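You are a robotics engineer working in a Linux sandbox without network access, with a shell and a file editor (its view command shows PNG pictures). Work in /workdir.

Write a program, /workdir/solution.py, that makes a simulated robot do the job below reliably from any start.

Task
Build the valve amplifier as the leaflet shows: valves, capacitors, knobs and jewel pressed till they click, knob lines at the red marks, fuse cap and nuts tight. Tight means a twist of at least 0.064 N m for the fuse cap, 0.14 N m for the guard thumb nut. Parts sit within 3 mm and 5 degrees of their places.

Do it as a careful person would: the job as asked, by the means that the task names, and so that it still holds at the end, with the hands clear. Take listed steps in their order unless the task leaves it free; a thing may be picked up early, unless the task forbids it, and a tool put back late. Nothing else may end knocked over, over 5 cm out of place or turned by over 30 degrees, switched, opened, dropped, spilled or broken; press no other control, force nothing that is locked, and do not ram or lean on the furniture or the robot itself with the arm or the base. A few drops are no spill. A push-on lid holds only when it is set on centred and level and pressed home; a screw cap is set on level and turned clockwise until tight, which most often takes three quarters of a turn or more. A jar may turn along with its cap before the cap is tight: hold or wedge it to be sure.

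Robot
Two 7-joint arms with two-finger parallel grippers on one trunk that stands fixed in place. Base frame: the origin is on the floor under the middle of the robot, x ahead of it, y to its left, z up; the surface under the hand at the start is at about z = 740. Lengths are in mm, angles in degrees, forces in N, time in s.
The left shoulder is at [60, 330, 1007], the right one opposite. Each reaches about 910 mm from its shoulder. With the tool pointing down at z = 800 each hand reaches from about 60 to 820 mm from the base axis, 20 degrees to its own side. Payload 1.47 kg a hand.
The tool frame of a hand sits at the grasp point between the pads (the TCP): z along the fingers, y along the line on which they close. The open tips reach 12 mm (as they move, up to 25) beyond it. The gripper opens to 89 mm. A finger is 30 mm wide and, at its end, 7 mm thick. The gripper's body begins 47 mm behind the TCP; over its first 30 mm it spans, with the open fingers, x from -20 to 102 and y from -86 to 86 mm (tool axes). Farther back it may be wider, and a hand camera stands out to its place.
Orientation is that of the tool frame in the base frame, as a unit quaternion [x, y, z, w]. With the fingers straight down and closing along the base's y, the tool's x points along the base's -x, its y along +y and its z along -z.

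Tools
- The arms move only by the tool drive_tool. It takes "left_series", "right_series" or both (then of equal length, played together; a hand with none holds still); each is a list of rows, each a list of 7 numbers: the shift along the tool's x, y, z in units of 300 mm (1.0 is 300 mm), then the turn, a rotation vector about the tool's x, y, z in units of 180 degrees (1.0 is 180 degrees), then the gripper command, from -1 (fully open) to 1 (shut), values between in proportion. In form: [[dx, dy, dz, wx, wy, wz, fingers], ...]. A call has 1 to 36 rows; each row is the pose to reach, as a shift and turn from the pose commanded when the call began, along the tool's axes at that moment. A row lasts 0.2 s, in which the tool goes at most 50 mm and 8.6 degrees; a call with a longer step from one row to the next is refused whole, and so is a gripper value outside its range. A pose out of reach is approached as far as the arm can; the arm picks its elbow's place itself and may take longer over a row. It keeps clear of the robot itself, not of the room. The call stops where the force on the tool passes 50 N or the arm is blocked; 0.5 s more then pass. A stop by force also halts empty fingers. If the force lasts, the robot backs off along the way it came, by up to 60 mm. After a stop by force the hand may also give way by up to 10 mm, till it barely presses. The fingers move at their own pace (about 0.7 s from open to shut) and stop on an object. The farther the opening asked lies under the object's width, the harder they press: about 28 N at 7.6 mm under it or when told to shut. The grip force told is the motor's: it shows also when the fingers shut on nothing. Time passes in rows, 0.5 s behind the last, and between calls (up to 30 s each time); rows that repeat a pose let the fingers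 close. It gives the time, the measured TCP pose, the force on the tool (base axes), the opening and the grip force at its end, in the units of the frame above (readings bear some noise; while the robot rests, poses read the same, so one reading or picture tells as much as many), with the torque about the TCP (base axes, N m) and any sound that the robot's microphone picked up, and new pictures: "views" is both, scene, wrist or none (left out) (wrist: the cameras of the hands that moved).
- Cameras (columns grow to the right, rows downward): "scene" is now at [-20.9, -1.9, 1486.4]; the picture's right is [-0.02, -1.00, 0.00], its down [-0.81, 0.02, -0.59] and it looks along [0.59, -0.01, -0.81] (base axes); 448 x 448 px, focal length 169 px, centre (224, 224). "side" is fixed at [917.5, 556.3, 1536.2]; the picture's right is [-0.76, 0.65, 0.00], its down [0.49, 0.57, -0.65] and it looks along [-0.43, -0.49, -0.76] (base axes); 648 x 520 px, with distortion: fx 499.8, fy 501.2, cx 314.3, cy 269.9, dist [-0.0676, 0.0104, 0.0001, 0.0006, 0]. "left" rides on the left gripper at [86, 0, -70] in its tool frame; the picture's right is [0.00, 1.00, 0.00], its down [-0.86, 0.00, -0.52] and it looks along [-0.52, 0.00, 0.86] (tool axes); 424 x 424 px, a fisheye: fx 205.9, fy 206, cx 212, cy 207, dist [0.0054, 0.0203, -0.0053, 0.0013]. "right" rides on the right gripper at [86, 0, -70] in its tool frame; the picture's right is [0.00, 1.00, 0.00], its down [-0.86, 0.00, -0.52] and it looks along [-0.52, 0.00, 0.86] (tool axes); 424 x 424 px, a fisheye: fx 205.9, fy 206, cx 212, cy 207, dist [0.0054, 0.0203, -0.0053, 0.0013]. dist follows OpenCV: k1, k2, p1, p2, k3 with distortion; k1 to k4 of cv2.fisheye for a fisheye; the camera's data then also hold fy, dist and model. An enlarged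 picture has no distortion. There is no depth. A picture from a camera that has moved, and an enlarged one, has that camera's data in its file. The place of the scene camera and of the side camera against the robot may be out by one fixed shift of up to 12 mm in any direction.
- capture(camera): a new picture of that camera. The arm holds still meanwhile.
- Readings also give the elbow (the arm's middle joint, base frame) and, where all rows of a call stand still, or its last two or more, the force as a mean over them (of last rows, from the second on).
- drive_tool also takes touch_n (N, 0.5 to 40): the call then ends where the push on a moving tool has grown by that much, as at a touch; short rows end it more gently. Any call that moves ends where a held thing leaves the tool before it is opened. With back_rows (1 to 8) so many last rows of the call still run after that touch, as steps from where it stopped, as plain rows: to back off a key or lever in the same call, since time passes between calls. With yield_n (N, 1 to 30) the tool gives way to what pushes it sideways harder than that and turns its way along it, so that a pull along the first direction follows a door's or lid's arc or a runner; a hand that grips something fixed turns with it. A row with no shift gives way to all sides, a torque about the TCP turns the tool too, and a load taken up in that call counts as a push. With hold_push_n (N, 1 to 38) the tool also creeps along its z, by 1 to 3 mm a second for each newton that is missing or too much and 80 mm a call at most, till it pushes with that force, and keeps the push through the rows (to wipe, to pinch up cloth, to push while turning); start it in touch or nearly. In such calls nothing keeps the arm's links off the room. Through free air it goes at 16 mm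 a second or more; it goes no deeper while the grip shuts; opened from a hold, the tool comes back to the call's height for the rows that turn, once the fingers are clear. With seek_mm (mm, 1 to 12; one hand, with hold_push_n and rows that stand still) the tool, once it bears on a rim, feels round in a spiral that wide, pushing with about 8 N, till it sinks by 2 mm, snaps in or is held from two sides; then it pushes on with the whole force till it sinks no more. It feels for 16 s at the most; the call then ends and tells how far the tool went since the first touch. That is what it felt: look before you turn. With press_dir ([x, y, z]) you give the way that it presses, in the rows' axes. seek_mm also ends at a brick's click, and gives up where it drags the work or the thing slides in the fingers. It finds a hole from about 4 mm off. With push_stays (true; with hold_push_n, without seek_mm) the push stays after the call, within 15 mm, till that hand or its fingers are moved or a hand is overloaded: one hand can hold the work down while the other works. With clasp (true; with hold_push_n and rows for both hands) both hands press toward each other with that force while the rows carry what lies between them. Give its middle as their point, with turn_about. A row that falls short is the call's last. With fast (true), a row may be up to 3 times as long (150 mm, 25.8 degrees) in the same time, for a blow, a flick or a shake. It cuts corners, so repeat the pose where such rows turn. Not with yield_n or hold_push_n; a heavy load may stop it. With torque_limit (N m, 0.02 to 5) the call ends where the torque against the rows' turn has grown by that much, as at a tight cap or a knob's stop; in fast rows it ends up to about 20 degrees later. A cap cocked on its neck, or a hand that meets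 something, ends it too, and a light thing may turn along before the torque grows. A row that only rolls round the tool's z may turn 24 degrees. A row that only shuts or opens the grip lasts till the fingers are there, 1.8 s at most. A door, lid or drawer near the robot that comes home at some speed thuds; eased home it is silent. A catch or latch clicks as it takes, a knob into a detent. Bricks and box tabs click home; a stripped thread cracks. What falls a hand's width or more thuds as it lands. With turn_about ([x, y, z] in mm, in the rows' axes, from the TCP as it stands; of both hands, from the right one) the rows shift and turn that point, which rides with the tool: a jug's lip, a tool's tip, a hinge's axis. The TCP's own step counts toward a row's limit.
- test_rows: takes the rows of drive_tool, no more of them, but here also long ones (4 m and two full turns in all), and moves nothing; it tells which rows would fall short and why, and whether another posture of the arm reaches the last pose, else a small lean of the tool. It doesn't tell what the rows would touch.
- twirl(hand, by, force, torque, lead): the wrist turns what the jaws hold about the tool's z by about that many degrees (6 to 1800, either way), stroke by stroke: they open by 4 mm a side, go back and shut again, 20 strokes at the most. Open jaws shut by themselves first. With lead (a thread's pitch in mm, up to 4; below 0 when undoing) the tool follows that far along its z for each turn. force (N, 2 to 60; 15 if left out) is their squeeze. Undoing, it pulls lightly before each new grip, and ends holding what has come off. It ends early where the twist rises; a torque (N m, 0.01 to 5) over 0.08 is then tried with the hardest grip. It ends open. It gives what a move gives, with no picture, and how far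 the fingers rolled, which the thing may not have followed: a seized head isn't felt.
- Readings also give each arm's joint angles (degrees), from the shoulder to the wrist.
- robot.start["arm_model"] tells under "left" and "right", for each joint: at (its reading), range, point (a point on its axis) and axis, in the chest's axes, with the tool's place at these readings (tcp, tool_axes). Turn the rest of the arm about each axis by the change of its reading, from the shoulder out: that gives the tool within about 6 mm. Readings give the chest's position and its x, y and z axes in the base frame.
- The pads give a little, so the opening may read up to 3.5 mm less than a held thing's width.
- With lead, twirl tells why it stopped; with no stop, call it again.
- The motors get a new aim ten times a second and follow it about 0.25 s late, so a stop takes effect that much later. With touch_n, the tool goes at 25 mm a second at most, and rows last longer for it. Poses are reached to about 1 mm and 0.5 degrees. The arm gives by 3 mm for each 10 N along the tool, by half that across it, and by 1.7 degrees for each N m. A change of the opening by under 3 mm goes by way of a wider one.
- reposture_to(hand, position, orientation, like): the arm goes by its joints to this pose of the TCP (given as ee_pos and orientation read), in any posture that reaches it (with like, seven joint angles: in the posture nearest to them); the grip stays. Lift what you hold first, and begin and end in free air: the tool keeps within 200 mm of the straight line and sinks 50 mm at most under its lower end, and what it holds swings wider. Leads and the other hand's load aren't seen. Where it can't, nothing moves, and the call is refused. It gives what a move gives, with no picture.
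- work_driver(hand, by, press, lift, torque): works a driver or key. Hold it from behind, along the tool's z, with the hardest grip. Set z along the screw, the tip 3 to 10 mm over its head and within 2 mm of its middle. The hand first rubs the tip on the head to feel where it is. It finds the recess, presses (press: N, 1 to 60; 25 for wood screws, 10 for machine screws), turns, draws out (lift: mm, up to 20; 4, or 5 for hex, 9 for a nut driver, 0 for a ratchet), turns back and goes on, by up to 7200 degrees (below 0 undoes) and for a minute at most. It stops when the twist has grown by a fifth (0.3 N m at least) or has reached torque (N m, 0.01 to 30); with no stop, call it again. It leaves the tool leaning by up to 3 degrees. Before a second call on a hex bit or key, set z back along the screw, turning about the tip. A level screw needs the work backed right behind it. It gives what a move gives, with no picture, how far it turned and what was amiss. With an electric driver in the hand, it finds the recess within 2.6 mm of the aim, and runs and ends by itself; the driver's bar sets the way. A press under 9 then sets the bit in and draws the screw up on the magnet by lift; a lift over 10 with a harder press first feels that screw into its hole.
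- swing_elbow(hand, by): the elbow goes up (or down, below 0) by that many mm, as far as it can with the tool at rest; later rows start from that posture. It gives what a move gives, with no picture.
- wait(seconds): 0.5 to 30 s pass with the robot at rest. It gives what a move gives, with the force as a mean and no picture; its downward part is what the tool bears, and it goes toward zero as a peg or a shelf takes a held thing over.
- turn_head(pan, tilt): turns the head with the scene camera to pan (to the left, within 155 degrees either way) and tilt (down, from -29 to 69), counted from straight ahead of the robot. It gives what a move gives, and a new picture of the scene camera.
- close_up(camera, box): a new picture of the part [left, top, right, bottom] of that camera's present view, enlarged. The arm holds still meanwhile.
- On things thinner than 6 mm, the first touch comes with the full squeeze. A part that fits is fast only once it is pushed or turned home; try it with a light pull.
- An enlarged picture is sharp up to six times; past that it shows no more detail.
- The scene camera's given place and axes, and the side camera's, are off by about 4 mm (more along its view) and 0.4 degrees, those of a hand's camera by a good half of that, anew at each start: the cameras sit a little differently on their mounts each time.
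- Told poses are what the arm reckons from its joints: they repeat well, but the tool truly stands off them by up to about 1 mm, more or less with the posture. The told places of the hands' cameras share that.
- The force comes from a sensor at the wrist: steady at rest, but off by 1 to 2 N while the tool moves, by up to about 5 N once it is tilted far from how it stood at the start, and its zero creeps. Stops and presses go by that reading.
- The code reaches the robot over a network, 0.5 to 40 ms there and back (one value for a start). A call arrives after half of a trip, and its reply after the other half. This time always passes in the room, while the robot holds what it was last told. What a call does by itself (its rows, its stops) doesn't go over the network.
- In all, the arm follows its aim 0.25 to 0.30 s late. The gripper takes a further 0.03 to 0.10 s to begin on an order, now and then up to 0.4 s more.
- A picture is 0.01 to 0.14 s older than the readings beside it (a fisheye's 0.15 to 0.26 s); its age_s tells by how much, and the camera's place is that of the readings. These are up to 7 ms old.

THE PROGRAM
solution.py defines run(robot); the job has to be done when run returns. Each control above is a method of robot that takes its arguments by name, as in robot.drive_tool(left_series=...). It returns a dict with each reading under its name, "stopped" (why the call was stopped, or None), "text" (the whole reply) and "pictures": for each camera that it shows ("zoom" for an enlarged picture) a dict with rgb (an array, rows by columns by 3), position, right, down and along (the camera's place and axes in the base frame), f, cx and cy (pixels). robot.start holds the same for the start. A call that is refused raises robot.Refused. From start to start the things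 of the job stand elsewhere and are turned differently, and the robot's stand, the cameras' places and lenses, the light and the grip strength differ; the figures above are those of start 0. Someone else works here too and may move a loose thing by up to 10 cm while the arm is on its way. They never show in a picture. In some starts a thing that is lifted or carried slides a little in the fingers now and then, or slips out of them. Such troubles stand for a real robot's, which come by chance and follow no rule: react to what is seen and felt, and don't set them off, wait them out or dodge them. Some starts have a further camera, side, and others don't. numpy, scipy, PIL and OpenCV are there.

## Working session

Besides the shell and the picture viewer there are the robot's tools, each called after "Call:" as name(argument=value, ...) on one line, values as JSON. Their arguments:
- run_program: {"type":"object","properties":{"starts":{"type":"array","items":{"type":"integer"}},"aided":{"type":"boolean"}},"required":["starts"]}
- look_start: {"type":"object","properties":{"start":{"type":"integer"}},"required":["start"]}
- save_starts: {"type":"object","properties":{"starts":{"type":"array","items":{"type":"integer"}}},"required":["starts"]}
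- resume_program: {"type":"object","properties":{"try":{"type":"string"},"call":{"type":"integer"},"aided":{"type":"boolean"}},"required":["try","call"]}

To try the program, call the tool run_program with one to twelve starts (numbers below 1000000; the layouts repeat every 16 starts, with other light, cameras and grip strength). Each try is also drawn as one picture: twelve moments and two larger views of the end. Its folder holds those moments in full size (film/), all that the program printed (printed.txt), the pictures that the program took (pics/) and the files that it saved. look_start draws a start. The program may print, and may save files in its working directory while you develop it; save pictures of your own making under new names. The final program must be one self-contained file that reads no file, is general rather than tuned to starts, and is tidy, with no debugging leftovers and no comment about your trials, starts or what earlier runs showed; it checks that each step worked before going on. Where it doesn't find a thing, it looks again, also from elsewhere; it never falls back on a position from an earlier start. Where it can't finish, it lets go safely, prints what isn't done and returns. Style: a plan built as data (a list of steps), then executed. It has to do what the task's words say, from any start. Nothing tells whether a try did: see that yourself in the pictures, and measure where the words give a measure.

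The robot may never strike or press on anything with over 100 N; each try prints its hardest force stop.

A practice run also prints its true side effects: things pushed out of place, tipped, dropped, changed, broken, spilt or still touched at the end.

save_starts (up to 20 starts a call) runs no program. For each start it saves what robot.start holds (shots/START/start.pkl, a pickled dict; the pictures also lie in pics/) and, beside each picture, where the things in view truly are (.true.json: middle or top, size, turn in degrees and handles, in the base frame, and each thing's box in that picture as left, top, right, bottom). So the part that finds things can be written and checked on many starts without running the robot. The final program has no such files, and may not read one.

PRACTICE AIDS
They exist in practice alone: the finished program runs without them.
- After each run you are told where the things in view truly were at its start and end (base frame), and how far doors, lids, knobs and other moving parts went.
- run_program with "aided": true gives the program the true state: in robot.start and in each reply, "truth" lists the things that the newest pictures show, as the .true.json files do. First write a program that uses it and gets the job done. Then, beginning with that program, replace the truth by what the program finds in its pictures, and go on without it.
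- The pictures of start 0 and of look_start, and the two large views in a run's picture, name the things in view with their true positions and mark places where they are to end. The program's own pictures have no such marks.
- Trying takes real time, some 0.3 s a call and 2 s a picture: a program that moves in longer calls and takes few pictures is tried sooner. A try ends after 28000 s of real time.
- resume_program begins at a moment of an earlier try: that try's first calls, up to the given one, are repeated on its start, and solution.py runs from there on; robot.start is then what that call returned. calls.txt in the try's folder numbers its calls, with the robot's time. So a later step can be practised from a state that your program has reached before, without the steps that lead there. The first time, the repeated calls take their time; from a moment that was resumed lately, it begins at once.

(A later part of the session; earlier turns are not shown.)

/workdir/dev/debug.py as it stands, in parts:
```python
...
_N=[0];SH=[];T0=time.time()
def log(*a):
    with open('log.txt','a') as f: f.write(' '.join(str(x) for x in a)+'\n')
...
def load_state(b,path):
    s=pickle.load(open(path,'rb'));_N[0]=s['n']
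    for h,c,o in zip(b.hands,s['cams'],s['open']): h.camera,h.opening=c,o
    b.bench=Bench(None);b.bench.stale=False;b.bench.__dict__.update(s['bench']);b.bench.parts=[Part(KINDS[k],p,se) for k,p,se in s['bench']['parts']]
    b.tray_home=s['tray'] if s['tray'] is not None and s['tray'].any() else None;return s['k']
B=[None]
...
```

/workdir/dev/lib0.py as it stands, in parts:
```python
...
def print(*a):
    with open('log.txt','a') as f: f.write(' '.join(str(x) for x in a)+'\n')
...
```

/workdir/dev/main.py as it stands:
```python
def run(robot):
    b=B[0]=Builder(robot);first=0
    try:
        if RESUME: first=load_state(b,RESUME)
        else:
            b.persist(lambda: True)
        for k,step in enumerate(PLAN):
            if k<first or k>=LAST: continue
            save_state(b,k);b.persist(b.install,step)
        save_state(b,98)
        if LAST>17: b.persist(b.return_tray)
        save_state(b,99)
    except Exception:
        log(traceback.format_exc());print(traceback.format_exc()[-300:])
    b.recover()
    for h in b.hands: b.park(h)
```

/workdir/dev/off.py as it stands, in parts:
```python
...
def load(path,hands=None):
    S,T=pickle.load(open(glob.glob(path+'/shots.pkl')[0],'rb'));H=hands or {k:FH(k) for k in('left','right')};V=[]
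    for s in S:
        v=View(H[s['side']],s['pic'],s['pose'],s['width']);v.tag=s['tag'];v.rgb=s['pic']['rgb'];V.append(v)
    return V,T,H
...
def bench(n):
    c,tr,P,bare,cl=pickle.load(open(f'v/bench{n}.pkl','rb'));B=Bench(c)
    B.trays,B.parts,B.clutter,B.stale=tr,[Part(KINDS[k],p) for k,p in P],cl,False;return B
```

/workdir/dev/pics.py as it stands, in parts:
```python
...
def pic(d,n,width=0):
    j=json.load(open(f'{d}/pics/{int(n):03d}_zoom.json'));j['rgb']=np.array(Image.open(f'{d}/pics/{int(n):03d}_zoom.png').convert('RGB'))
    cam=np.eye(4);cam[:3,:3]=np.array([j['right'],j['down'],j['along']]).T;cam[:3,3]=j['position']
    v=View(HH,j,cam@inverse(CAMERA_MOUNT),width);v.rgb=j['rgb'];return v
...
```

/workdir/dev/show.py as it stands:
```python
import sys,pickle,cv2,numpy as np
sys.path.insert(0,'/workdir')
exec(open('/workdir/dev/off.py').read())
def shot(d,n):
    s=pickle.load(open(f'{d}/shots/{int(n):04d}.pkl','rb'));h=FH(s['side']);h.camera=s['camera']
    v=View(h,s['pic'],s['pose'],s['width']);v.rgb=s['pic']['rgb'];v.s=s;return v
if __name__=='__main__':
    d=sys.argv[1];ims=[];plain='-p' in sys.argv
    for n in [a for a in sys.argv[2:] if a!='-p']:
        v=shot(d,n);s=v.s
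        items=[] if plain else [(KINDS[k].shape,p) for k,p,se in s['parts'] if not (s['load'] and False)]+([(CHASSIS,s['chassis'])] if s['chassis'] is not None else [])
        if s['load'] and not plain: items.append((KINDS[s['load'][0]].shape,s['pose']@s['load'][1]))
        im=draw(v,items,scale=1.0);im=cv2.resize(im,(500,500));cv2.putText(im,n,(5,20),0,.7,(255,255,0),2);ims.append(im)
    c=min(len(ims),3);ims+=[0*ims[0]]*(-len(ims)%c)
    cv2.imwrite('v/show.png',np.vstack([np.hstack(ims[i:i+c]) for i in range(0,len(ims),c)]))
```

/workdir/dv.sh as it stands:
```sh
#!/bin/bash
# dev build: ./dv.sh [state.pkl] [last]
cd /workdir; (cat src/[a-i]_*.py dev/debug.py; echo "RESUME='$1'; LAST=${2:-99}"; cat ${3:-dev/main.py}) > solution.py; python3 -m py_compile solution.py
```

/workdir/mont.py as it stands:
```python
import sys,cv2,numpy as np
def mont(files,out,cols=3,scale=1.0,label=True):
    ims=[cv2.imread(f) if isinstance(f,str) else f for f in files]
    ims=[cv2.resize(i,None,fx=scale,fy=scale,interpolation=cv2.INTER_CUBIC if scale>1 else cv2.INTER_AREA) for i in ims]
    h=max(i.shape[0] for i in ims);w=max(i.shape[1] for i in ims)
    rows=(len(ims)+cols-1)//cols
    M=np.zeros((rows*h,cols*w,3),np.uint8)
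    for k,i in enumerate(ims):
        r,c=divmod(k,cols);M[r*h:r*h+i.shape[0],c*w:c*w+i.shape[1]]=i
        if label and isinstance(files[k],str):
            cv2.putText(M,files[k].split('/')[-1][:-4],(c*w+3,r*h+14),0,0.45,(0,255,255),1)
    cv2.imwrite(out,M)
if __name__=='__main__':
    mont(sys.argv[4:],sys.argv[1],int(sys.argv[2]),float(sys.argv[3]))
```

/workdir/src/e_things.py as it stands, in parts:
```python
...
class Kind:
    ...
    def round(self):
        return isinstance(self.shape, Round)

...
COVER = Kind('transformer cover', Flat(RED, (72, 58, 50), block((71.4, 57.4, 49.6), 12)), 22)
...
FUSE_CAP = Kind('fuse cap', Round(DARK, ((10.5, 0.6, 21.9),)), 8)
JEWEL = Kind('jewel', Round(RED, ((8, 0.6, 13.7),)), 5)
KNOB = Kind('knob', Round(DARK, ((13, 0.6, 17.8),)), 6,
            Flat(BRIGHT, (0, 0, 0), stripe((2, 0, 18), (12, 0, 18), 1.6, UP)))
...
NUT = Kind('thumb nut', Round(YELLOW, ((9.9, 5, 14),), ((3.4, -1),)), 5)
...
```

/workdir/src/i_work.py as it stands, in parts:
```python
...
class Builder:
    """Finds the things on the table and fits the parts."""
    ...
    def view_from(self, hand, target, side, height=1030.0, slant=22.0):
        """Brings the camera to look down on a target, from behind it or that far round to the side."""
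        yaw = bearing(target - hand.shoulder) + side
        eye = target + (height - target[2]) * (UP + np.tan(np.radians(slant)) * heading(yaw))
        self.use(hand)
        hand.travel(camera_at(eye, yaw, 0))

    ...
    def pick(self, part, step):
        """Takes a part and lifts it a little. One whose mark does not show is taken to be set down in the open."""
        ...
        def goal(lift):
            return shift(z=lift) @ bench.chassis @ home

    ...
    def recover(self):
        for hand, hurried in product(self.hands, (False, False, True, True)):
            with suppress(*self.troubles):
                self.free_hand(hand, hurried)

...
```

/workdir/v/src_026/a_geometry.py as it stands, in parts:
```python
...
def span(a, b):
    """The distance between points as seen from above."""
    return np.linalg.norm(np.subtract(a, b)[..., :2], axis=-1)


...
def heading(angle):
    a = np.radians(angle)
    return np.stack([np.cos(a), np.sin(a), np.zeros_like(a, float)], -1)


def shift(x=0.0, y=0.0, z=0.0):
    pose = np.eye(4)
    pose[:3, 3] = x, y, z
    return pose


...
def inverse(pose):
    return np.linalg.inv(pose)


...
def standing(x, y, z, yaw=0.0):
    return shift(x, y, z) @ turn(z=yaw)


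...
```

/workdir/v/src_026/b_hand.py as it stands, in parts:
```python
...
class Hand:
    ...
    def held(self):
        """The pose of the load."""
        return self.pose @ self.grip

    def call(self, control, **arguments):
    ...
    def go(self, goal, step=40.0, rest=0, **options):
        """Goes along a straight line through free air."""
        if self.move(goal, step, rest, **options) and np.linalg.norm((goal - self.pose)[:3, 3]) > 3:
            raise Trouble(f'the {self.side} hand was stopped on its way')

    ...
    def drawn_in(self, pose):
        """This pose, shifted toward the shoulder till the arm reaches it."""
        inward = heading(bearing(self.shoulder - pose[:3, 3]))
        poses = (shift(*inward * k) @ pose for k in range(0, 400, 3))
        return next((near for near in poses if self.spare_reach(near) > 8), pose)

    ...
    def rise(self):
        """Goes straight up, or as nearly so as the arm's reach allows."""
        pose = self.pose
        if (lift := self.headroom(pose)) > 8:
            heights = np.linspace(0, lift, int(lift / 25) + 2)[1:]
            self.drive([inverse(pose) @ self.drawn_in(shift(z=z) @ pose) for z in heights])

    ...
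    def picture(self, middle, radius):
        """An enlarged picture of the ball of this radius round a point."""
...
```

View /workdir/runs/028_start62/film.png

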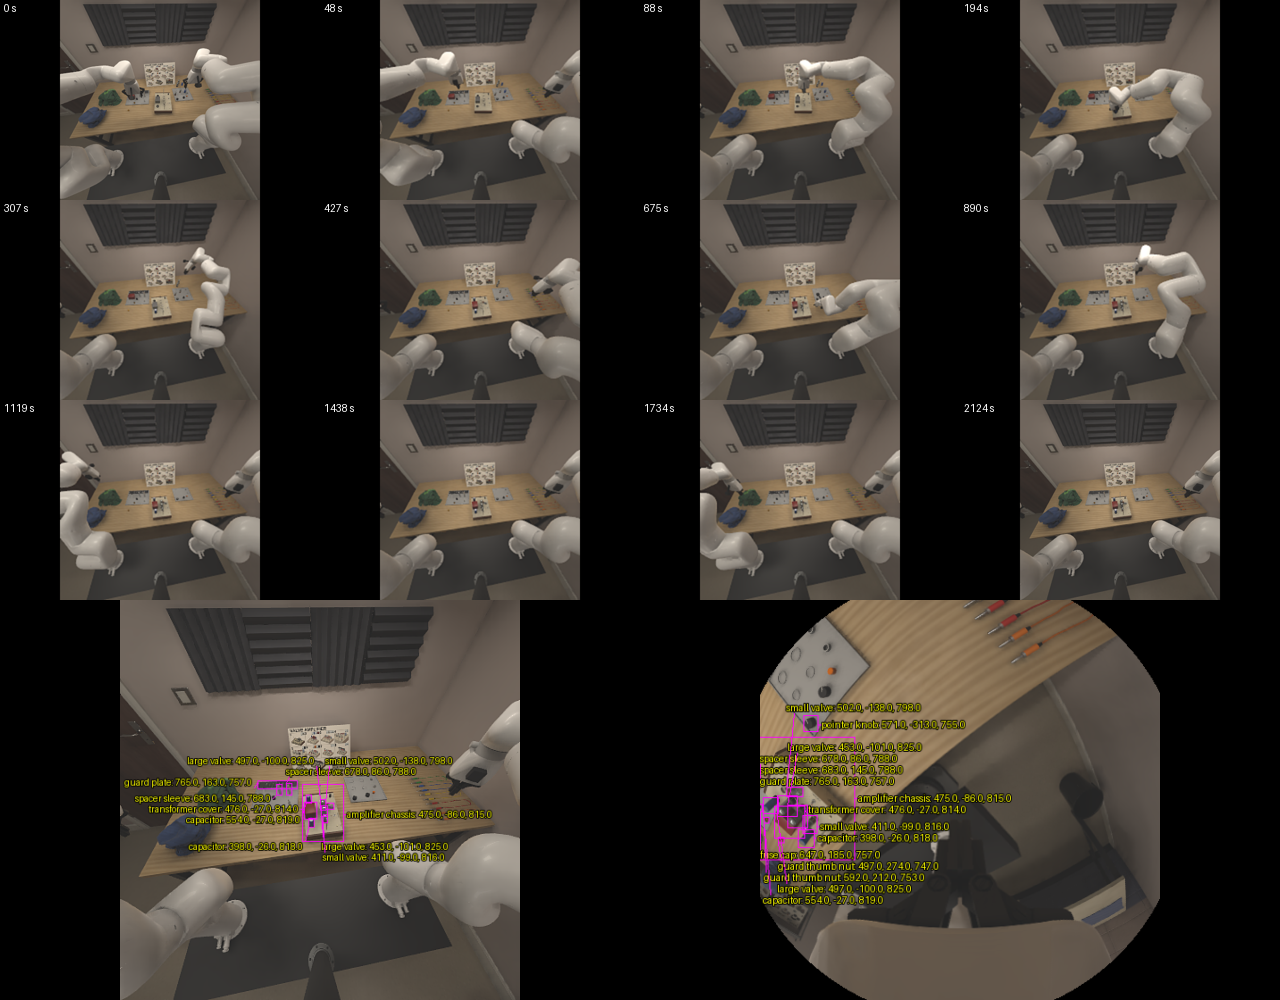

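```bash
cd /workdir; awk '{printf "%s:%s ", $1, substr($4,1,1)}' runs/028_start62/calls.txt | cut -c1-4200; ls runs/028_start62/pics | grep png | tr '\n' ' ' | sed 's/_zoom.png//g' | cut -c1-900
```

```text
1:r 2:d 3:r 4:d 5:c 6:c 7:r 8:d 9:c 10:c 11:r 12:d 13:c 14:c 15:r 16:d 17:c 18:c 19:r 20:d 21:c 22:c 23:r 24:d 25:c 26:c 27:r 28:d 29:c 30:c 31:r 32:d 33:c 34:c 35:r 36:d 37:c 38:c 39:r 40:d 41:r 42:d 43:c 44:c 45:r 46:d 47:c 48:c 49:r 50:d 51:c 52:c 53:r 54:d 55:c 56:c 57:r 58:d 59:c 60:c 61:r 62:d 63:c 64:c 65:r 66:d 67:c 68:c 69:r 70:d 71:c 72:c 73:r 74:d 75:c 76:c 77:r 78:d 79:c 80:c 81:r 82:d 83:c 84:c 85:r 86:d 87:c 88:c 89:r 90:d 91:c 92:c 93:r 94:d 95:r 96:d 97:c 98:c 99:r 100:d 101:c 102:c 103:r 104:d 105:c 106:c 107:r 108:d 109:c 110:c 111:r 112:d 113:d 114:d 115:d 116:d 117:d 118:d 119:d 120:r 121:d 122:c 123:r 124:d 125:c 126:r 127:d 128:c 129:d 130:d 131:c 132:d 133:d 134:d 135:d 136:d 137:r 138:d 139:c 140:d 141:d 142:c 143:d 144:d 145:d 146:d 147:d 148:d 149:d 150:d 151:d 152:d 153:d 154:d 155:d 156:d 157:d 158:d 159:r 160:d 161:c 162:d 163:d 164:c 165:d 166:d 167:d 168:d 169:d 170:d 171:r 172:d 173:c 174:c 175:r 176:d 177:c 178:c 179:r 180:d 181:c 182:c 183:r 184:d 185:c 186:c 187:r 188:d 189:c 190:c 191:r 192:d 193:c 194:c 195:r 196:d 197:c 198:c 199:r 200:d 201:c 202:c 203:r 204:d 205:c 206:c 207:r 208:d 209:r 210:d 211:c 212:c 213:r 214:d 215:c 216:c 217:r 218:d 219:c 220:c 221:r 222:d 223:c 224:c 225:r 226:d 227:c 228:c 229:r 230:d 231:c 232:c 233:r 234:d 235:c 236:c 237:r 238:d 239:c 240:c 241:r 242:d 243:c 244:c 245:r 246:d 247:r 248:d 249:c 250:d 251:d 252:c 253:d 254:d 255:d 256:d 257:d 258:r 259:d 260:c 261:d 262:d 263:c 264:d 265:d 266:d 267:d 268:d 269:d 270:d 271:d 272:d 273:d 274:d 275:d 276:d 277:d 278:d 279:d 280:r 281:d 282:r 283:d 284:c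 285:d 286:d 287:c 288:d 289:d 290:d 291:d 292:d 293:r 294:d 295:c 296:d 297:d 298:c 299:d 300:d 301:d 302:d 303:d 304:d 305:d 306:d 307:d 308:d 309:d 310:d 311:d 312:d 313:d 314:d 315:r 316:d 317:r 318:d 319:c 320:r 321:d 322:c 323:r 324:d 325:d 326:c 327:d 328:d 329:d 330:d 331:d 332:r 333:r 334:d 335:c 336:c 337:r 338:d 339:c 340:c 341:r 342:d 343:c 344:c 345:r 346:d 347:c 348:c 349:r 350:d 351:c 352:c 353:r 354:d 355:c 356:c 357:r 358:d 359:c 360:c 361:r 362:d 363:c 364:c 365:r 366:d 367:c 368:c 369:r 370:d 371:r 372:d 373:c 374:c 375:r 376:d 377:c 378:c 379:r 380:d 381:c 382:c 383:r 384:d 385:c 386:c 387:r 388:d 389:c 390:c 391:r 392:d 393:c 394:c 395:r 396:d 397:c 398:c 399:r 400:d 401:c 402:c 403:r 404:d 405:c 406:c 407:r 408:d 409:r 410:d 411:c 412:r 413:d 414:c 415:r 416:d 417:d 418:c 419:d 420:d 421:d 422:d 423:d 424:r 425:d 426:c 427:d 428:d 429:c 430:d 431:d 432:d 433:d 434:d 435:d 436:d 437:d 438:d 439:d 440:d 441:d 442:d 443:d 444:d 445:d 446:r 447:d 448:c 449:r 450:d 451:c 452:d 453:d 454:c 455:d 456:d 457:d 458:d 459:d 460:r 461:d 462:c 463:d 464:d 465:c 466:d 467:d 468:d 469:d 470:d 471:d 472:d 473:d 474:d 475:d 476:d 477:d 478:d 479:d 480:d 481:d 482:r 483:d 484:c 485:r 486:d 487:c 488:r 489:d 490:d 491:c 492:d 493:d 494:d 495:d 496:d 497:r 498:d 499:d 500:d 501:d 502:d 503:d 504:r 505:d 506:c 507:r 508:d 509:c 510:r 511:d 512:d 513:c 514:d 515:d 516:d 517:d 518:d 519:r 520:d 521:c 522:d 523:d 524:c 525:d 526:d 527:d 528:d 529:d 530:d 531:d 532:d 533:d 534:d 535:d 536:d 537:d 538:d 539:d 540:d 541:r 542:d 543:c 544:r 545:d 546:c 547:r 548:d 549:c 550:c 551:r 552:d 553:c 554:c 555:r 556:d 557:c 558:c 559:r 560:d 561:c 562:c 563:r 564:d 565:c 566:c 567:r 568:d 569:c 570:c 571:r 572:d 573:c 574:c 575:r 576:d 577:c 578:c 579:r 580:d 581:c 582:c 583:r 584:d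 585:r 586:d 587:c 588:c 589:r 590:d 591:c 592:c 593:r 594:d 595:c 596:c 597:r 598:d 599:c 600:c 601:r 602:d 603:c 604:c 605:r 606:d 607:c 608:c 609:r 610:d 611:c 612:c 613:r 614:d 615:c 616:c 617:r 618:d 619:c 620:c 621:r 622:d 623:r 624:d 625:c 626:r 627:d 628:c 629:r 630:d 631:d 632:c 633:d 634:r 635:d 636:c 637:c 638:r 639:d 640:c 641:c 642:r 643:d 644:c 645:c 646:r 647:d 648:c 649:c 650:r 651:d 652:c 653:c 654:r 655:d 656:c 657:c 658:r 659:d 660:c 661:c 662:r 663:d 664:c 665:c 666:r 667:d 668:c 669:c 670:r 671:d 672:r 673:d 674:c 675:c 676:r 677:d 678:c 679:c 680:r 681:d 682:c 683:c 684:r 685:d 686:c 687:c 688:r 689:d 690:c 691:c 692:r 693:d 694:c 695:c 696:r 697:d 698:c 699:c 700:r 701:d 702:c 703:c 704:r 705:d 706:c 707:c 708:r 709:d 710:r 711:d 712:c 713:r 714:d 715:c 716:r 717:d 718:c 
000_left.png 000_right.png 000_scene.png 000_side.png 006 007 010 011 015 016 019 020 024 025 028 029 033 034 037 038 042 043 049 050 054 055 058 059 063 064 067 068 072 073 076 077 081 082 085 086 090 091 094 095 099 1002 1003 1006 1007 100 1013 1016 1019 1020 1023 1024 1027 1028 1031 1032 1035 1036 1039 103 1040 1043 1044 1047 1048 104 1051 1052 1057 1058 1061 1062 1065 1066 1069 1070 1073 1074 1077 1078 1081 1082 1085 1086 1089 1090 1096 1099 1102 1103 1106 1107 1110 1111 1114 1115 1118 1119 111 1122 1123 1126 1127 112 1130 1131 1134 1135 1140 1141 1144 1145 1148 1149 1152 1153 1156 1157 115 1160 1161 1164 1165 1168 1169 116 1172 1173 1179 1182 1185 1186 1189 1190 1193 1194 1197 1198 1201 1202 1205 1206 1209 120 1210 1213 1214 1217 1218 121 1223 1224 1227 1228 1231 1232 1235 1236 1239 1240 1243 1244 1247 1248 124 1251 1252 1255 1256 125 1262 1265 1268 1269 1272 1273 1276 1277 1280 128
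```

```bash
cd /workdir && awk 'NR>=497 && NR<=543 {printf "%s:%s(%.1f) ", $1, substr($4,1,1), $2-p} {p=$2}' runs/028_start62/calls.txt; echo; ls runs/028_start62/pics | grep zoom.png | sed 's/_zoom.png//' | sort -n | awk '$1>500 && $1<580' | tr '\n' ' '
```

```text
497:r(2.9) 498:d(1.0) 499:d(8.7) 500:d(6.1) 501:d(1.4) 502:d(1.3) 503:d(3.2) 504:r(2.0) 505:d(0.9) 506:c(0.0) 507:r(4.5) 508:d(1.0) 509:c(0.0) 510:r(5.4) 511:d(0.9) 512:d(1.6) 513:c(0.0) 514:d(0.9) 515:d(3.4) 516:d(1.1) 517:d(1.4) 518:d(2.0) 519:r(2.4) 520:d(1.0) 521:c(0.0) 522:d(1.0) 523:d(7.7) 524:c(0.0) 525:d(3.2) 526:d(1.2) 527:d(0.9) 528:d(1.0) 529:d(1.0) 530:d(0.9) 531:d(1.0) 532:d(1.0) 533:d(1.0) 534:d(0.9) 535:d(1.0) 536:d(0.9) 537:d(4.0) 538:d(1.6) 539:d(1.6) 540:d(5.1) 541:r(3.2) 542:d(1.0) 543:c(0.0) 
504 507 527 530 534 550 553 557 566 569 
```

```bash
cd /workdir && python3 mont.py v/show.png 3 1.0 runs/028_start62/pics/{527,530,534,550,553,557,566,569}_zoom.png; for n in 527 530 534 550 553 557 566 569; do python3 -c "
import json;j=json.load(open('runs/028_start62/pics/${n}_zoom.json'));print($n,j['position'],j['along'])"; done
```

```text
527 [907.8, -421.2, 1073.6] [-0.0202, 0.0026, -0.9998]
530 [670.8, -469.8, 1035.7] [0.4031, 0.3262, -0.855]
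534 [877.8, -421.5, 945.6] [-0.0242, 0.0032, -0.9997]
550 [491.5, -191.3, 1035.1] [-0.1902, -0.4765, -0.8584]
553 [399.4, -353.1, 1035.0] [0.3071, 0.4159, -0.856]
557 [493.2, -191.4, 921.1] [-0.1941, -0.4806, -0.8552]
566 [585.7, -98.3, 1058.3] [-0.5164, -0.0034, -0.8564]
569 [584.1, -98.2, 927.6] [-0.5176, 0.0028, -0.8556]
```

View /workdir/v/show.png

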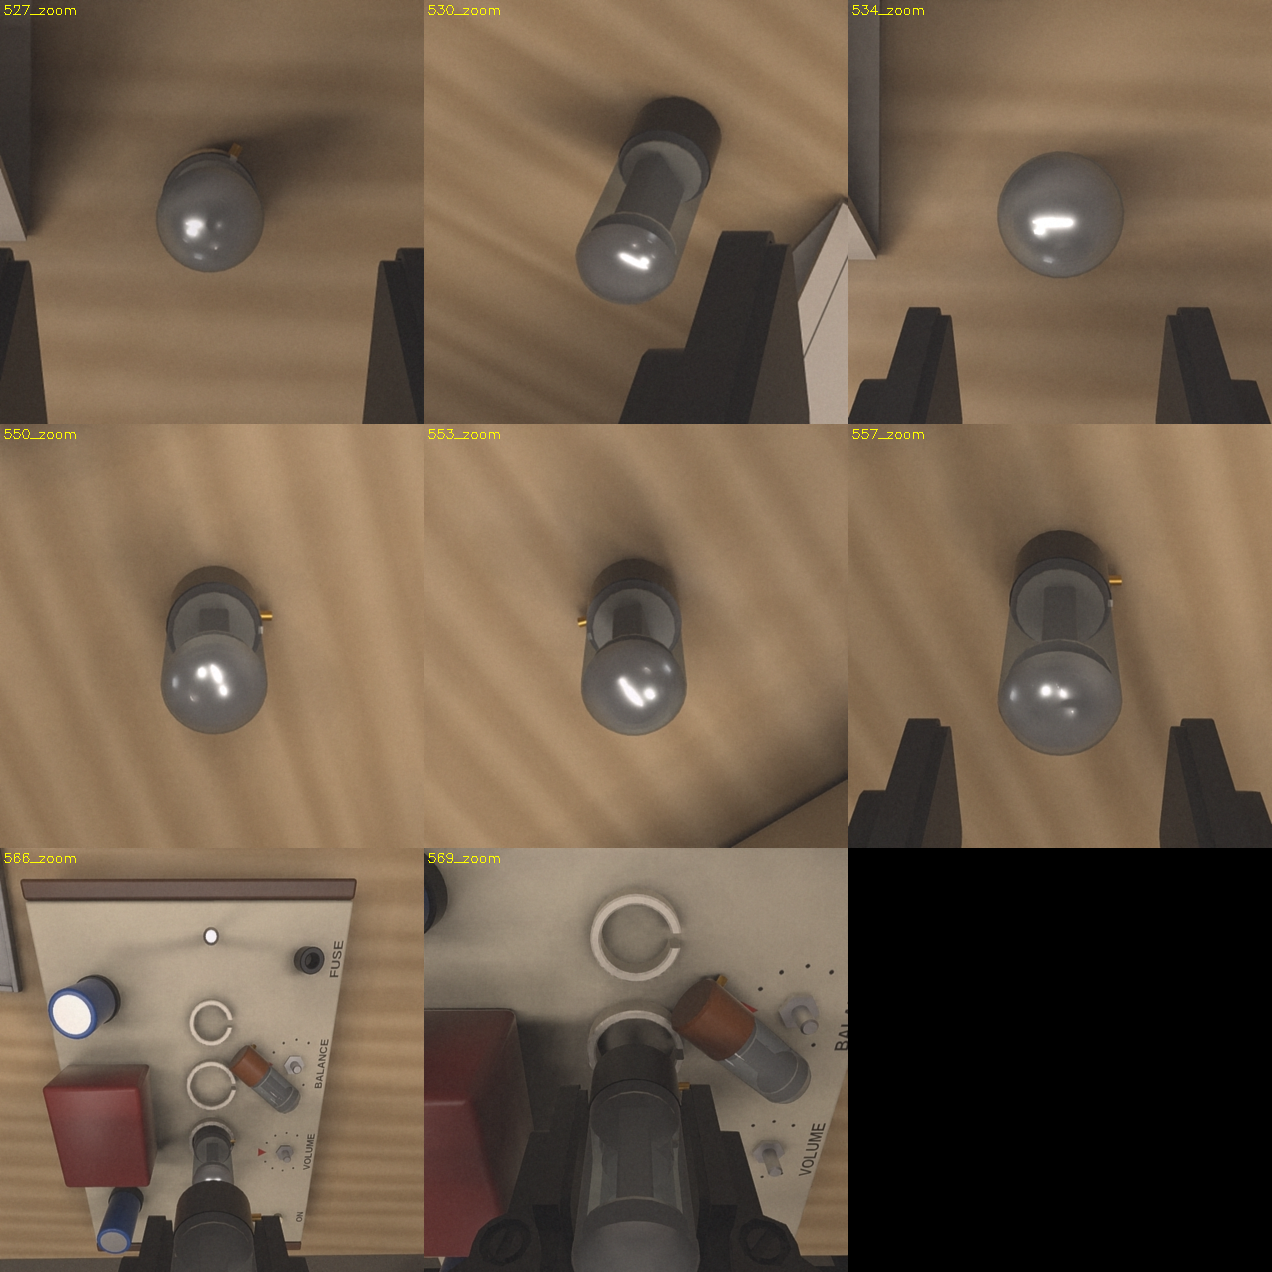

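```bash
cd /workdir && cat > dev/t22.py <<'E'
import glob,re,sys
for d in sorted(sum((glob.glob(a) for a in sys.argv[1:]),[])):
    P=[l.strip() for l in open(d+'/printed.txt') if 'starting' in l]
    if not any('slipped' in p for p in P): continue
    C=[l.split() for l in open(d+'/calls.txt') if l[0].isdigit()];s=''.join(c[3][0] for c in C)
    print(d,[p[19:] for p in P][:5])
    for m in list(re.finditer('(rdcc){9}(d?rd)?(rdcc){9}',s))[1:5]:
        k=m.start();print('   ',k,' '.join(f'{C[i][3][0]}{float(C[i][1])-float(C[i-1][1]):.1f}' for i in range(k-12,k+1)))
E
python3 dev/t22.py 'runs/026*' 'runs/028*'; grep -B6 -h 'TROUBLE.*slipped' runs/02[01]*/log.txt | cut -c1-130 | grep -vE 'picture|confirm'
```

```text
runs/026_start47 ['knob slipped out of the fingers', 'guard plate slipped out of the fingers']
    560 d0.9 c0.0 r4.9 d1.8 d1.9 c0.0 d0.9 d1.7 d1.2 d1.3 d2.0 r1.1 r2.3
    761 c0.0 d1.0 d2.0 c0.0 d0.7 d1.6 d1.1 d1.4 d2.0 d0.7 r2.5 d0.9 r2.3
runs/028_start53 ['large valve slipped out of the fingers']
    342 r4.0 d1.0 c0.0 r4.6 d0.9 d1.6 c0.0 d0.9 d3.4 d1.2 d1.3 d2.2 r2.2
    836 d1.5 r2.8 d1.0 d1.5 d2.5 d1.4 d3.2 d1.1 d1.4 d1.7 r2.2 d1.0 r2.2
    1186 d1.2 r3.4 d1.0 d1.3 d2.6 d1.1 d3.0 d1.6 d1.3 d2.0 r2.2 d1.0 r1.4
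runs/028_start55 ['large valve does not go home', 'large valve slipped out of the fingers', 'large valve is not where it was seen']
    422 r3.6 d0.9 c0.1 r4.6 d1.0 d1.6 c0.0 d0.9 d3.4 d1.2 d1.4 d2.4 r1.9
    548 d0.9 d8.1 d5.4 d1.2 d1.4 d4.5 r4.9 d1.0 c0.0 r4.5 d1.0 c0.0 r2.9
runs/028_start56 ['small valve slipped out of the fingers', 'knob is not where it was seen', 'guard plate slipped out of the fingers']
    231 d1.0 c0.0 r4.7 d0.9 d1.8 c0.0 d0.9 d2.8 d1.1 d1.4 d1.9 r3.0 r1.0
    694 d2.4 r2.8 d0.9 c0.0 r4.5 d0.9 c0.0 r5.2 d1.0 d1.9 c0.1 d2.1 r2.9
    896 d1.8 c0.0 d1.0 d2.0 c0.0 d0.8 d1.7 d1.2 d1.3 d2.4 r2.5 d0.9 r1.5
runs/028_start62 ['capacitor slipped out of the fingers', 'small valve slipped out of the fingers', 'small valve is not where it was seen', 'small valve is not where it was seen', 'small valve is not where it was seen']
    170 r3.0 d1.8 c0.0 d1.3 d1.8 c0.0 d0.8 d2.9 d1.2 d1.4 d1.1 d2.0 r2.6
    332 d1.0 c0.0 r4.6 d1.0 d1.8 c0.0 d1.0 d2.8 d1.1 d1.4 d2.0 r3.9 r2.5
    546 d1.0 d0.9 d4.0 d1.6 d1.6 d5.1 r3.2 d1.0 c0.0 r3.9 d1.0 c0.0 r2.9
    633 d1.0 r2.7 d0.9 c0.1 r3.9 d0.9 c0.1 r5.7 d0.9 d1.8 c0.0 d2.1 r2.6
   #608 778.3 l drive 1  p[405.1 246.8 798. ] F[-0.3 -0.2  0.3] M[ 0.05 -0.03  0.04] w30.4 q=[  84  147   21 -119] 
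   #609 780.4 l drive 8 {'touch_n': 8} p[426.1 242.  771.7] F[-0.5 -0.5  0.3] M[ 0.09 -0.05  0.09] w30.4 q=[ 102  150   26 -121] 
   #610 781.6 l drive 2  p[426.1 242.  771.9] F[-0.4 -0.3  0.8] M[ 0.04 -0.05  0.05] w19.6 q=[ 102  150   26 -121] 
   #611 783.0 l drive 4  p[426.1 242.2 796.6] F[-0.2 -0.3  0.2] M[ 0.07 -0.01  0.05] w19.6 q=[  91  146   21 -121] 
   #612 785.2 l drive 8  p[426.6 242.5 972.1] F[-0.5 -0.7  0.1] M[ 0.1  -0.07  0.1 ] w6.4 q=[ 33  56  23 -39]  heard: thud
TROUBLE the small valve slipped out of the fingers
--
   #871 1134.0 l drive 1  p[444.4 237.3 833.7] F[-0.3 -0.8 -0.3] M[ 0.14 -0.08  0.05] w30.4 q=[ 2  0 38  4] 
   #872 1136.8 l drive 11 {'touch_n': 8} p[444.4 236.3 785.8] F[ 0.4 -0.5  0.4] M[0.09 0.02 0.05] w30.4 q=[ 2 -1 30  4] 
   #873 1137.9 l drive 2  p[444.4 236.3 785.8] F[ 0.3 -0.3  0.3] M[0.06 0.01 0.05] w19.6 q=[ 2 -1 30  4] 
   #874 1139.3 l drive 4  p[444.4 236.7 810.9] F[ 0.  -0.7 -0.2] M[ 0.12 -0.04  0.05] w19.6 q=[ 2  0 34  4] 
   #875 1141.5 l drive 8  p[443.4 236.7 986.3] F[ 0.1 -0.5 -0.4] M[ 0.08 -0.03  0.05] w19.6 q=[ 2  1 66  3] 
   #876 1143.7 l repos   p[595.  -19.7 985.2] F[ 0.2 -0.5  0.2] M[ 0.08 -0.02  0.07] w0.0 q=[  0   0  81 -17] stopped (left hand):
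TROUBLE the small valve slipped out of the fingers
--
   #1007 1318.7 l drive 1  p[495.3 531.3 833.5] F[ 0.  -0.7 -0.2] M[ 0.12 -0.04  0.05] w30.4 q=[   6   -2   42 -110] 
   #1008 1321.5 l drive 11 {'touch_n': 8} p[495.3 531.3 786.4] F[ 0.2 -0.3 -0.2] M[ 0.06 -0.01  0.05] w30.4 q=[   5   -3   35 -108
   #1009 1322.6 l drive 2  p[495.3 531.3 786.4] F[ 0.2 -0.5 -0.5] M[0.1  0.   0.05] w19.6 q=[   5   -3   35 -108] 
   #1010 1324.0 l drive 4  p[494.9 530.9 811.7] F[ 0.1 -0.6 -0.7] M[ 0.11 -0.01  0.05] w0.0 q=[   6   -3   39 -109] 
TROUBLE the small valve slipped out of the fingers
--
   #644 978.5 r drive 1  p[ 600.3 -382.7  800.8] F[-0.3 -0.2  0.2] M[ 0.01 -0.08  0.  ] w35.6 q=[-18  13  44 122] 
   #645 980.2 r drive 6 {'touch_n': 8} p[ 601.4 -382.9  777.4] F[-0.3 -0.2  0.1] M[ 0.01 -0.07  0.01] w35.6 q=[-18  14  42 121] 
   #646 981.3 r drive 2  p[ 601.4 -382.9  777.5] F[-0.1 -0.4  0.3] M[ 0.03 -0.05  0.01] w26.0 q=[-18  14  42 121] 
   #647 982.6 r drive 4  p[ 601.  -383.1  802.4] F[-0.4 -0.1 -0.1] M[ 0.01 -0.07  0.01] w26.0 q=[-19  12  44 122] 
   #648 984.6 r drive 7  p[ 600.3 -382.5  970.9] F[-0.3 -0.2 -0.4] M[ 0.01 -0.06  0.01] w26.0 q=[-22   6  68 126] 
   #649 986.9 r repos   p[ 626.9 -229.8  972.9] F[-0.2 -1.3  0.8] M[ 0.1  -0.08 -0.01] w0.0 q=[-13   3  70  59] stopped (right han
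TROUBLE the knob slipped out of the fingers
--
   #818 1309.7 l drive 1  p[670.  310.6 868.9] F[-0.5  0.3 -0.1] M[-0.06 -0.06  0.01] w25.9 q=[  0   0  59 -28] 
   #819 1312.5 l drive 11 {'touch_n': 8} p[669.2 310.7 820.7] F[-0.2  0.2  0.5] M[-0.04 -0.02  0.01] w25.9 q=[  0   0  53 -28] 
   #820 1313.7 l drive 2  p[670.1 310.6 821. ] F[-0.1  0.2  1. ] M[-0.1  -0.01  0.01] w14.8 q=[  0   0  53 -28] 
   #821 1315.0 l drive 4  p[669.4 311.4 845.6] F[-0.4  0.6 -0.1] M[-0.11 -0.03  0.01] w14.8 q=[  0   0  56 -28] 
   #822 1317.0 l drive 7  p[ 669.6  310.5 1014.3] F[ 0.2  0.1 -0.8] M[-0.04  0.05  0.01] w14.8 q=[  1   0  81 -28] 
   #823 1319.1 l repos   p[ 444.    89.9 1015.5] F[-0.3  0.1  0.5] M[-0.04 -0.03  0.01] w0.0 q=[ 5  1 70  0] stopped (left hand): 
TROUBLE the sleeve slipped out of the fingers
```

```bash
cd /workdir && cat > dev/m_drop.py <<'E'
def truth_of(robot,b,part):
    r=robot.capture(camera='scene');_N[0]+=1
    T=[t for t in r['truth'] if t['name'].endswith(part.kind.name.split()[-1]) or part.kind.name in t['name']]
    return T
def run(robot):
    b=B[0]=Builder(robot);rng=np.random.default_rng(5)
    try:
        load_state(b,RESUME);bench=b.bench
        for part in [p for p in bench.parts if not p.seated and p.kind in (KNOB,JEWEL,FUSE_CAP,NUT,COVER)]:
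            for rep in range(3):
                try:
                    t=b.pick(part,None);h=t.hand;h.rise()
                    spot=t.goal[:3,3];way=heading(rng.uniform(0,360))*rng.uniform(25,50)
                    start=shift(*(spot-h.held[:3,3]-5*way)*(1,1,0))@h.pose
                    h.go(h.drawn_in(start));p0=h.pose;h.load=None
                    k=0
                    rows=[]
                    for i in range(1,8):
                        s=inverse(p0)@shift(*way*i)@p0
                        rows.append([*(s[:3,3]/300).tolist(),0,0,0,1.0 if i<3 else -0.2])
                    h.opening=53;h.call('drive_tool',**{h.side+'_series':rows});h.call('wait',seconds=2)
                    b.view_from(h,spot,0,height=1130,slant=5);h.picture(spot,250)
                    T=[x for x in pickle.load(open(f'shots/{_N[0]:04d}.pkl','rb'))['truth'] if part.kind.name in x['name']]
                    x=min(T,key=lambda x:span(x['centre'],spot))
                    log('DROP',part.kind.name,round(np.linalg.norm(way)*5),np.array(x['centre'])-spot,'tilt',x['tilt'],x['foot_top_z'],_N[0])
                    part.pose=standing(x['centre'][0],x['centre'][1],x['foot_top_z'][0],x['yaw']+(90 if part.kind is KNOB else 0))
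                    if x['tilt']>10: break
                except Trouble as e:
                    log('TROUBLE',e);b.recover();break
    except Exception:
        log(traceback.format_exc());print(traceback.format_exc()[-300:])
E
grep STATE runs/021_start42/log.txt | head -20 | tr '\n' ';'; ./dv.sh /workdir/runs/021_start42/state0.pkl 15 dev/m_drop.py; python3 - <<'E'
import pickle
s=pickle.load(open('/workdir/runs/021_start42/shots/0005.pkl','rb'));print(s['truth'][:3]);print([t['name'] for t in s['truth']])
E
```

```text
STATE 0 call 110 wall 254;STATE 1 call 160 wall 338;STATE 2 call 196 wall 382;STATE 3 call 233 wall 425;STATE 4 call 274 wall 470;STATE 5 call 314 wall 517;STATE 6 call 375 wall 594;STATE 7 call 414 wall 640;STATE 8 call 449 wall 677;STATE 9 call 522 wall 825;STATE 10 call 559 wall 873;STATE 11 call 611 wall 938;STATE 12 call 649 wall 985;STATE 13 call 691 wall 1040;STATE 14 call 729 wall 1085;STATE 15 call 802 wall 1205;[{'name': 'amplifier chassis', 'centre': [609.0, -10.0, 815.0], 'size': [280.0, 190.0, 150.0], 'yaw': 163.0, 'tilt': 0, 'foot_top_z': [740.0, 890.0]}, {'name': 'guard plate', 'centre': [754.0, 316.0, 757.0], 'size': [254.0, 54.0, 4.0], 'yaw': -87.0, 'tilt': 0, 'foot_top_z': [755.0, 759.0]}, {'name': 'transformer cover', 'centre': [668.0, 402.0, 771.0], 'size': [72.0, 58.0, 50.0], 'yaw': -94.0, 'tilt': 0, 'foot_top_z': [746.0, 796.0]}]
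['amplifier chassis', 'guard plate', 'transformer cover', 'fuse', 'spacer sleeve', 'spacer sleeve', 'fuse cap', 'guard thumb nut', 'guard thumb nut', 'large valve', 'small valve', 'capacitor', 'pointer knob', 'large valve', 'small valve', 'capacitor']
```

Call:
resume_program(try="021_start42", call=110, aided=true)

```text
start 42: the program ran to its end; ended at 296 s after 131 calls; force stops 0; side effects: none; picture: runs/029_start42/film.png
truly, at the start (base frame, mm): amplifier chassis middle [609.0, -10.0, 815.0], turned 163.0 degrees; guard plate middle [754.0, 316.0, 757.0], turned -87.0 degrees; transformer cover middle [668.0, 402.0, 771.0], turned -94.0 degrees; fuse middle [600.0, 224.0, 762.0], turned -87.0 degrees; spacer sleeve middle [675.0, 288.0, 788.0], turned -87.0 degrees; spacer sleeve middle [678.0, 228.0, 788.0], turned -87.0 degrees; fuse cap middle [572.0, 258.0, 757.0], turned -132.0 degrees; guard thumb nut middle [426.0, 356.0, 747.0], turned -30.0 degrees; guard thumb nut middle [465.0, 308.0, 747.0], turned 47.0 degrees; large valve middle [786.0, -178.0, 776.0], turned 97.0 degrees; small valve middle [651.0, -180.0, 767.0], turned 28.0 degrees; capacitor middle [633.0, -369.0, 773.0], turned 19.0 degrees; pointer knob middle [596.0, -264.0, 755.0], turned -70.0 degrees; large valve middle [879.0, -313.0, 776.0], turned 100.0 degrees; small valve middle [641.0, -309.0, 773.0], turned 137.0 degrees; capacitor middle [695.0, -444.0, 773.0], turned -145.0 degrees
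truly, at the end (base frame, mm): amplifier chassis middle [609.0, -10.0, 815.0], turned 163.0 degrees; guard plate middle [754.0, 316.0, 757.0], turned -87.0 degrees; transformer cover middle [423.0, 219.0, 765.0], turned -16.0 degrees; fuse middle [600.0, 224.0, 762.0], turned -87.0 degrees; spacer sleeve middle [675.0, 288.0, 788.0], turned -87.0 degrees; spacer sleeve middle [678.0, 228.0, 788.0], turned -87.0 degrees; fuse cap middle [354.0, 112.0, 751.0], turned 173.0 degrees; guard thumb nut middle [426.0, 356.0, 747.0], turned -30.0 degrees; guard thumb nut middle [465.0, 308.0, 747.0], turned 47.0 degrees; large valve middle [786.0, -178.0, 776.0], turned 97.0 degrees; small valve middle [651.0, -180.0, 767.0], turned 28.0 degrees; capacitor middle [633.0, -369.0, 773.0], turned 19.0 degrees; pointer knob middle [532.0, -201.0, 749.0], turned -47.0 degrees; large valve middle [879.0, -313.0, 776.0], turned 100.0 degrees; small valve middle [641.0, -309.0, 773.0], turned 137.0 degrees; capacitor middle [695.0, -444.0, 773.0], turned -145.0 degrees
Traceback (most recent call last):
  File "solution.py", line 1743, in run
    x=min(T,key=lambda x:span(x['centre'],spot))
ValueError: min() iterable argument is empty
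```

```bash
cd /workdir && grep -E 'DROP|TROUBLE' runs/029_start42/log.txt; grep -E 'thud' runs/029_start42/log.txt | cut -c1-150 | head -3; n=$(ls runs/029_start42/shots | tail -1 | sed 's/.pkl//'); python3 dev/show.py runs/029_start42 $n -p;  python3 - <<E
import pickle
s=pickle.load(open('/workdir/runs/029_start42/shots/$n.pkl','rb'));print([t['name'] for t in s['truth']])
E
```

```text
DROP transformer cover 226 [-50.  15. 302.] tilt 0 [1017.0, 1067.0] 129
TROUBLE the transformer cover is not where it was seen
DROP knob 161 [113. -99.  15.] tilt 0 [746.0, 764.0] 156
DROP knob 173 [-158.  -98.    9.] tilt 0 [740.0, 758.0] 177
DROP knob 131 [ 49. -36.   9.] tilt 0 [740.0, 758.0] 198
TROUBLE the knob is not where it was seen
DROP fuse cap 250 [-117.  -92.   11.] tilt 90 [737.0, 764.0] 223
   #130 126.3 l drive 2  p[ 421.6  219.1 1060.7] F[ 0.2 -0.1 -0.5] M[0.01 0.03 0.01] w67.7 q=[ 0  0 79  0]  heard: thud
   #153 163.7 r drive 7  p[ 419.8 -171.2  971.6] F[-0.1 -0.1  0.2] M[ 0.02 -0.02 -0.01] w52.7 q=[ 14   4  63 -29]  heard: thud
   #173 195.0 r drive 7  p[ 549.  -141.6  970.1] F[ 0.  -0.1  0.5] M[ 0.01 -0.01 -0.01] w52.7 q=[-13   2  66  33]  heard: thud
['amplifier chassis', 'guard plate', 'transformer cover', 'fuse', 'spacer sleeve', 'spacer sleeve', 'fuse cap', 'guard thumb nut', 'guard thumb nut', 'large valve', 'small valve', 'capacitor', 'pointer knob', 'large valve', 'small valve', 'capacitor']
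```

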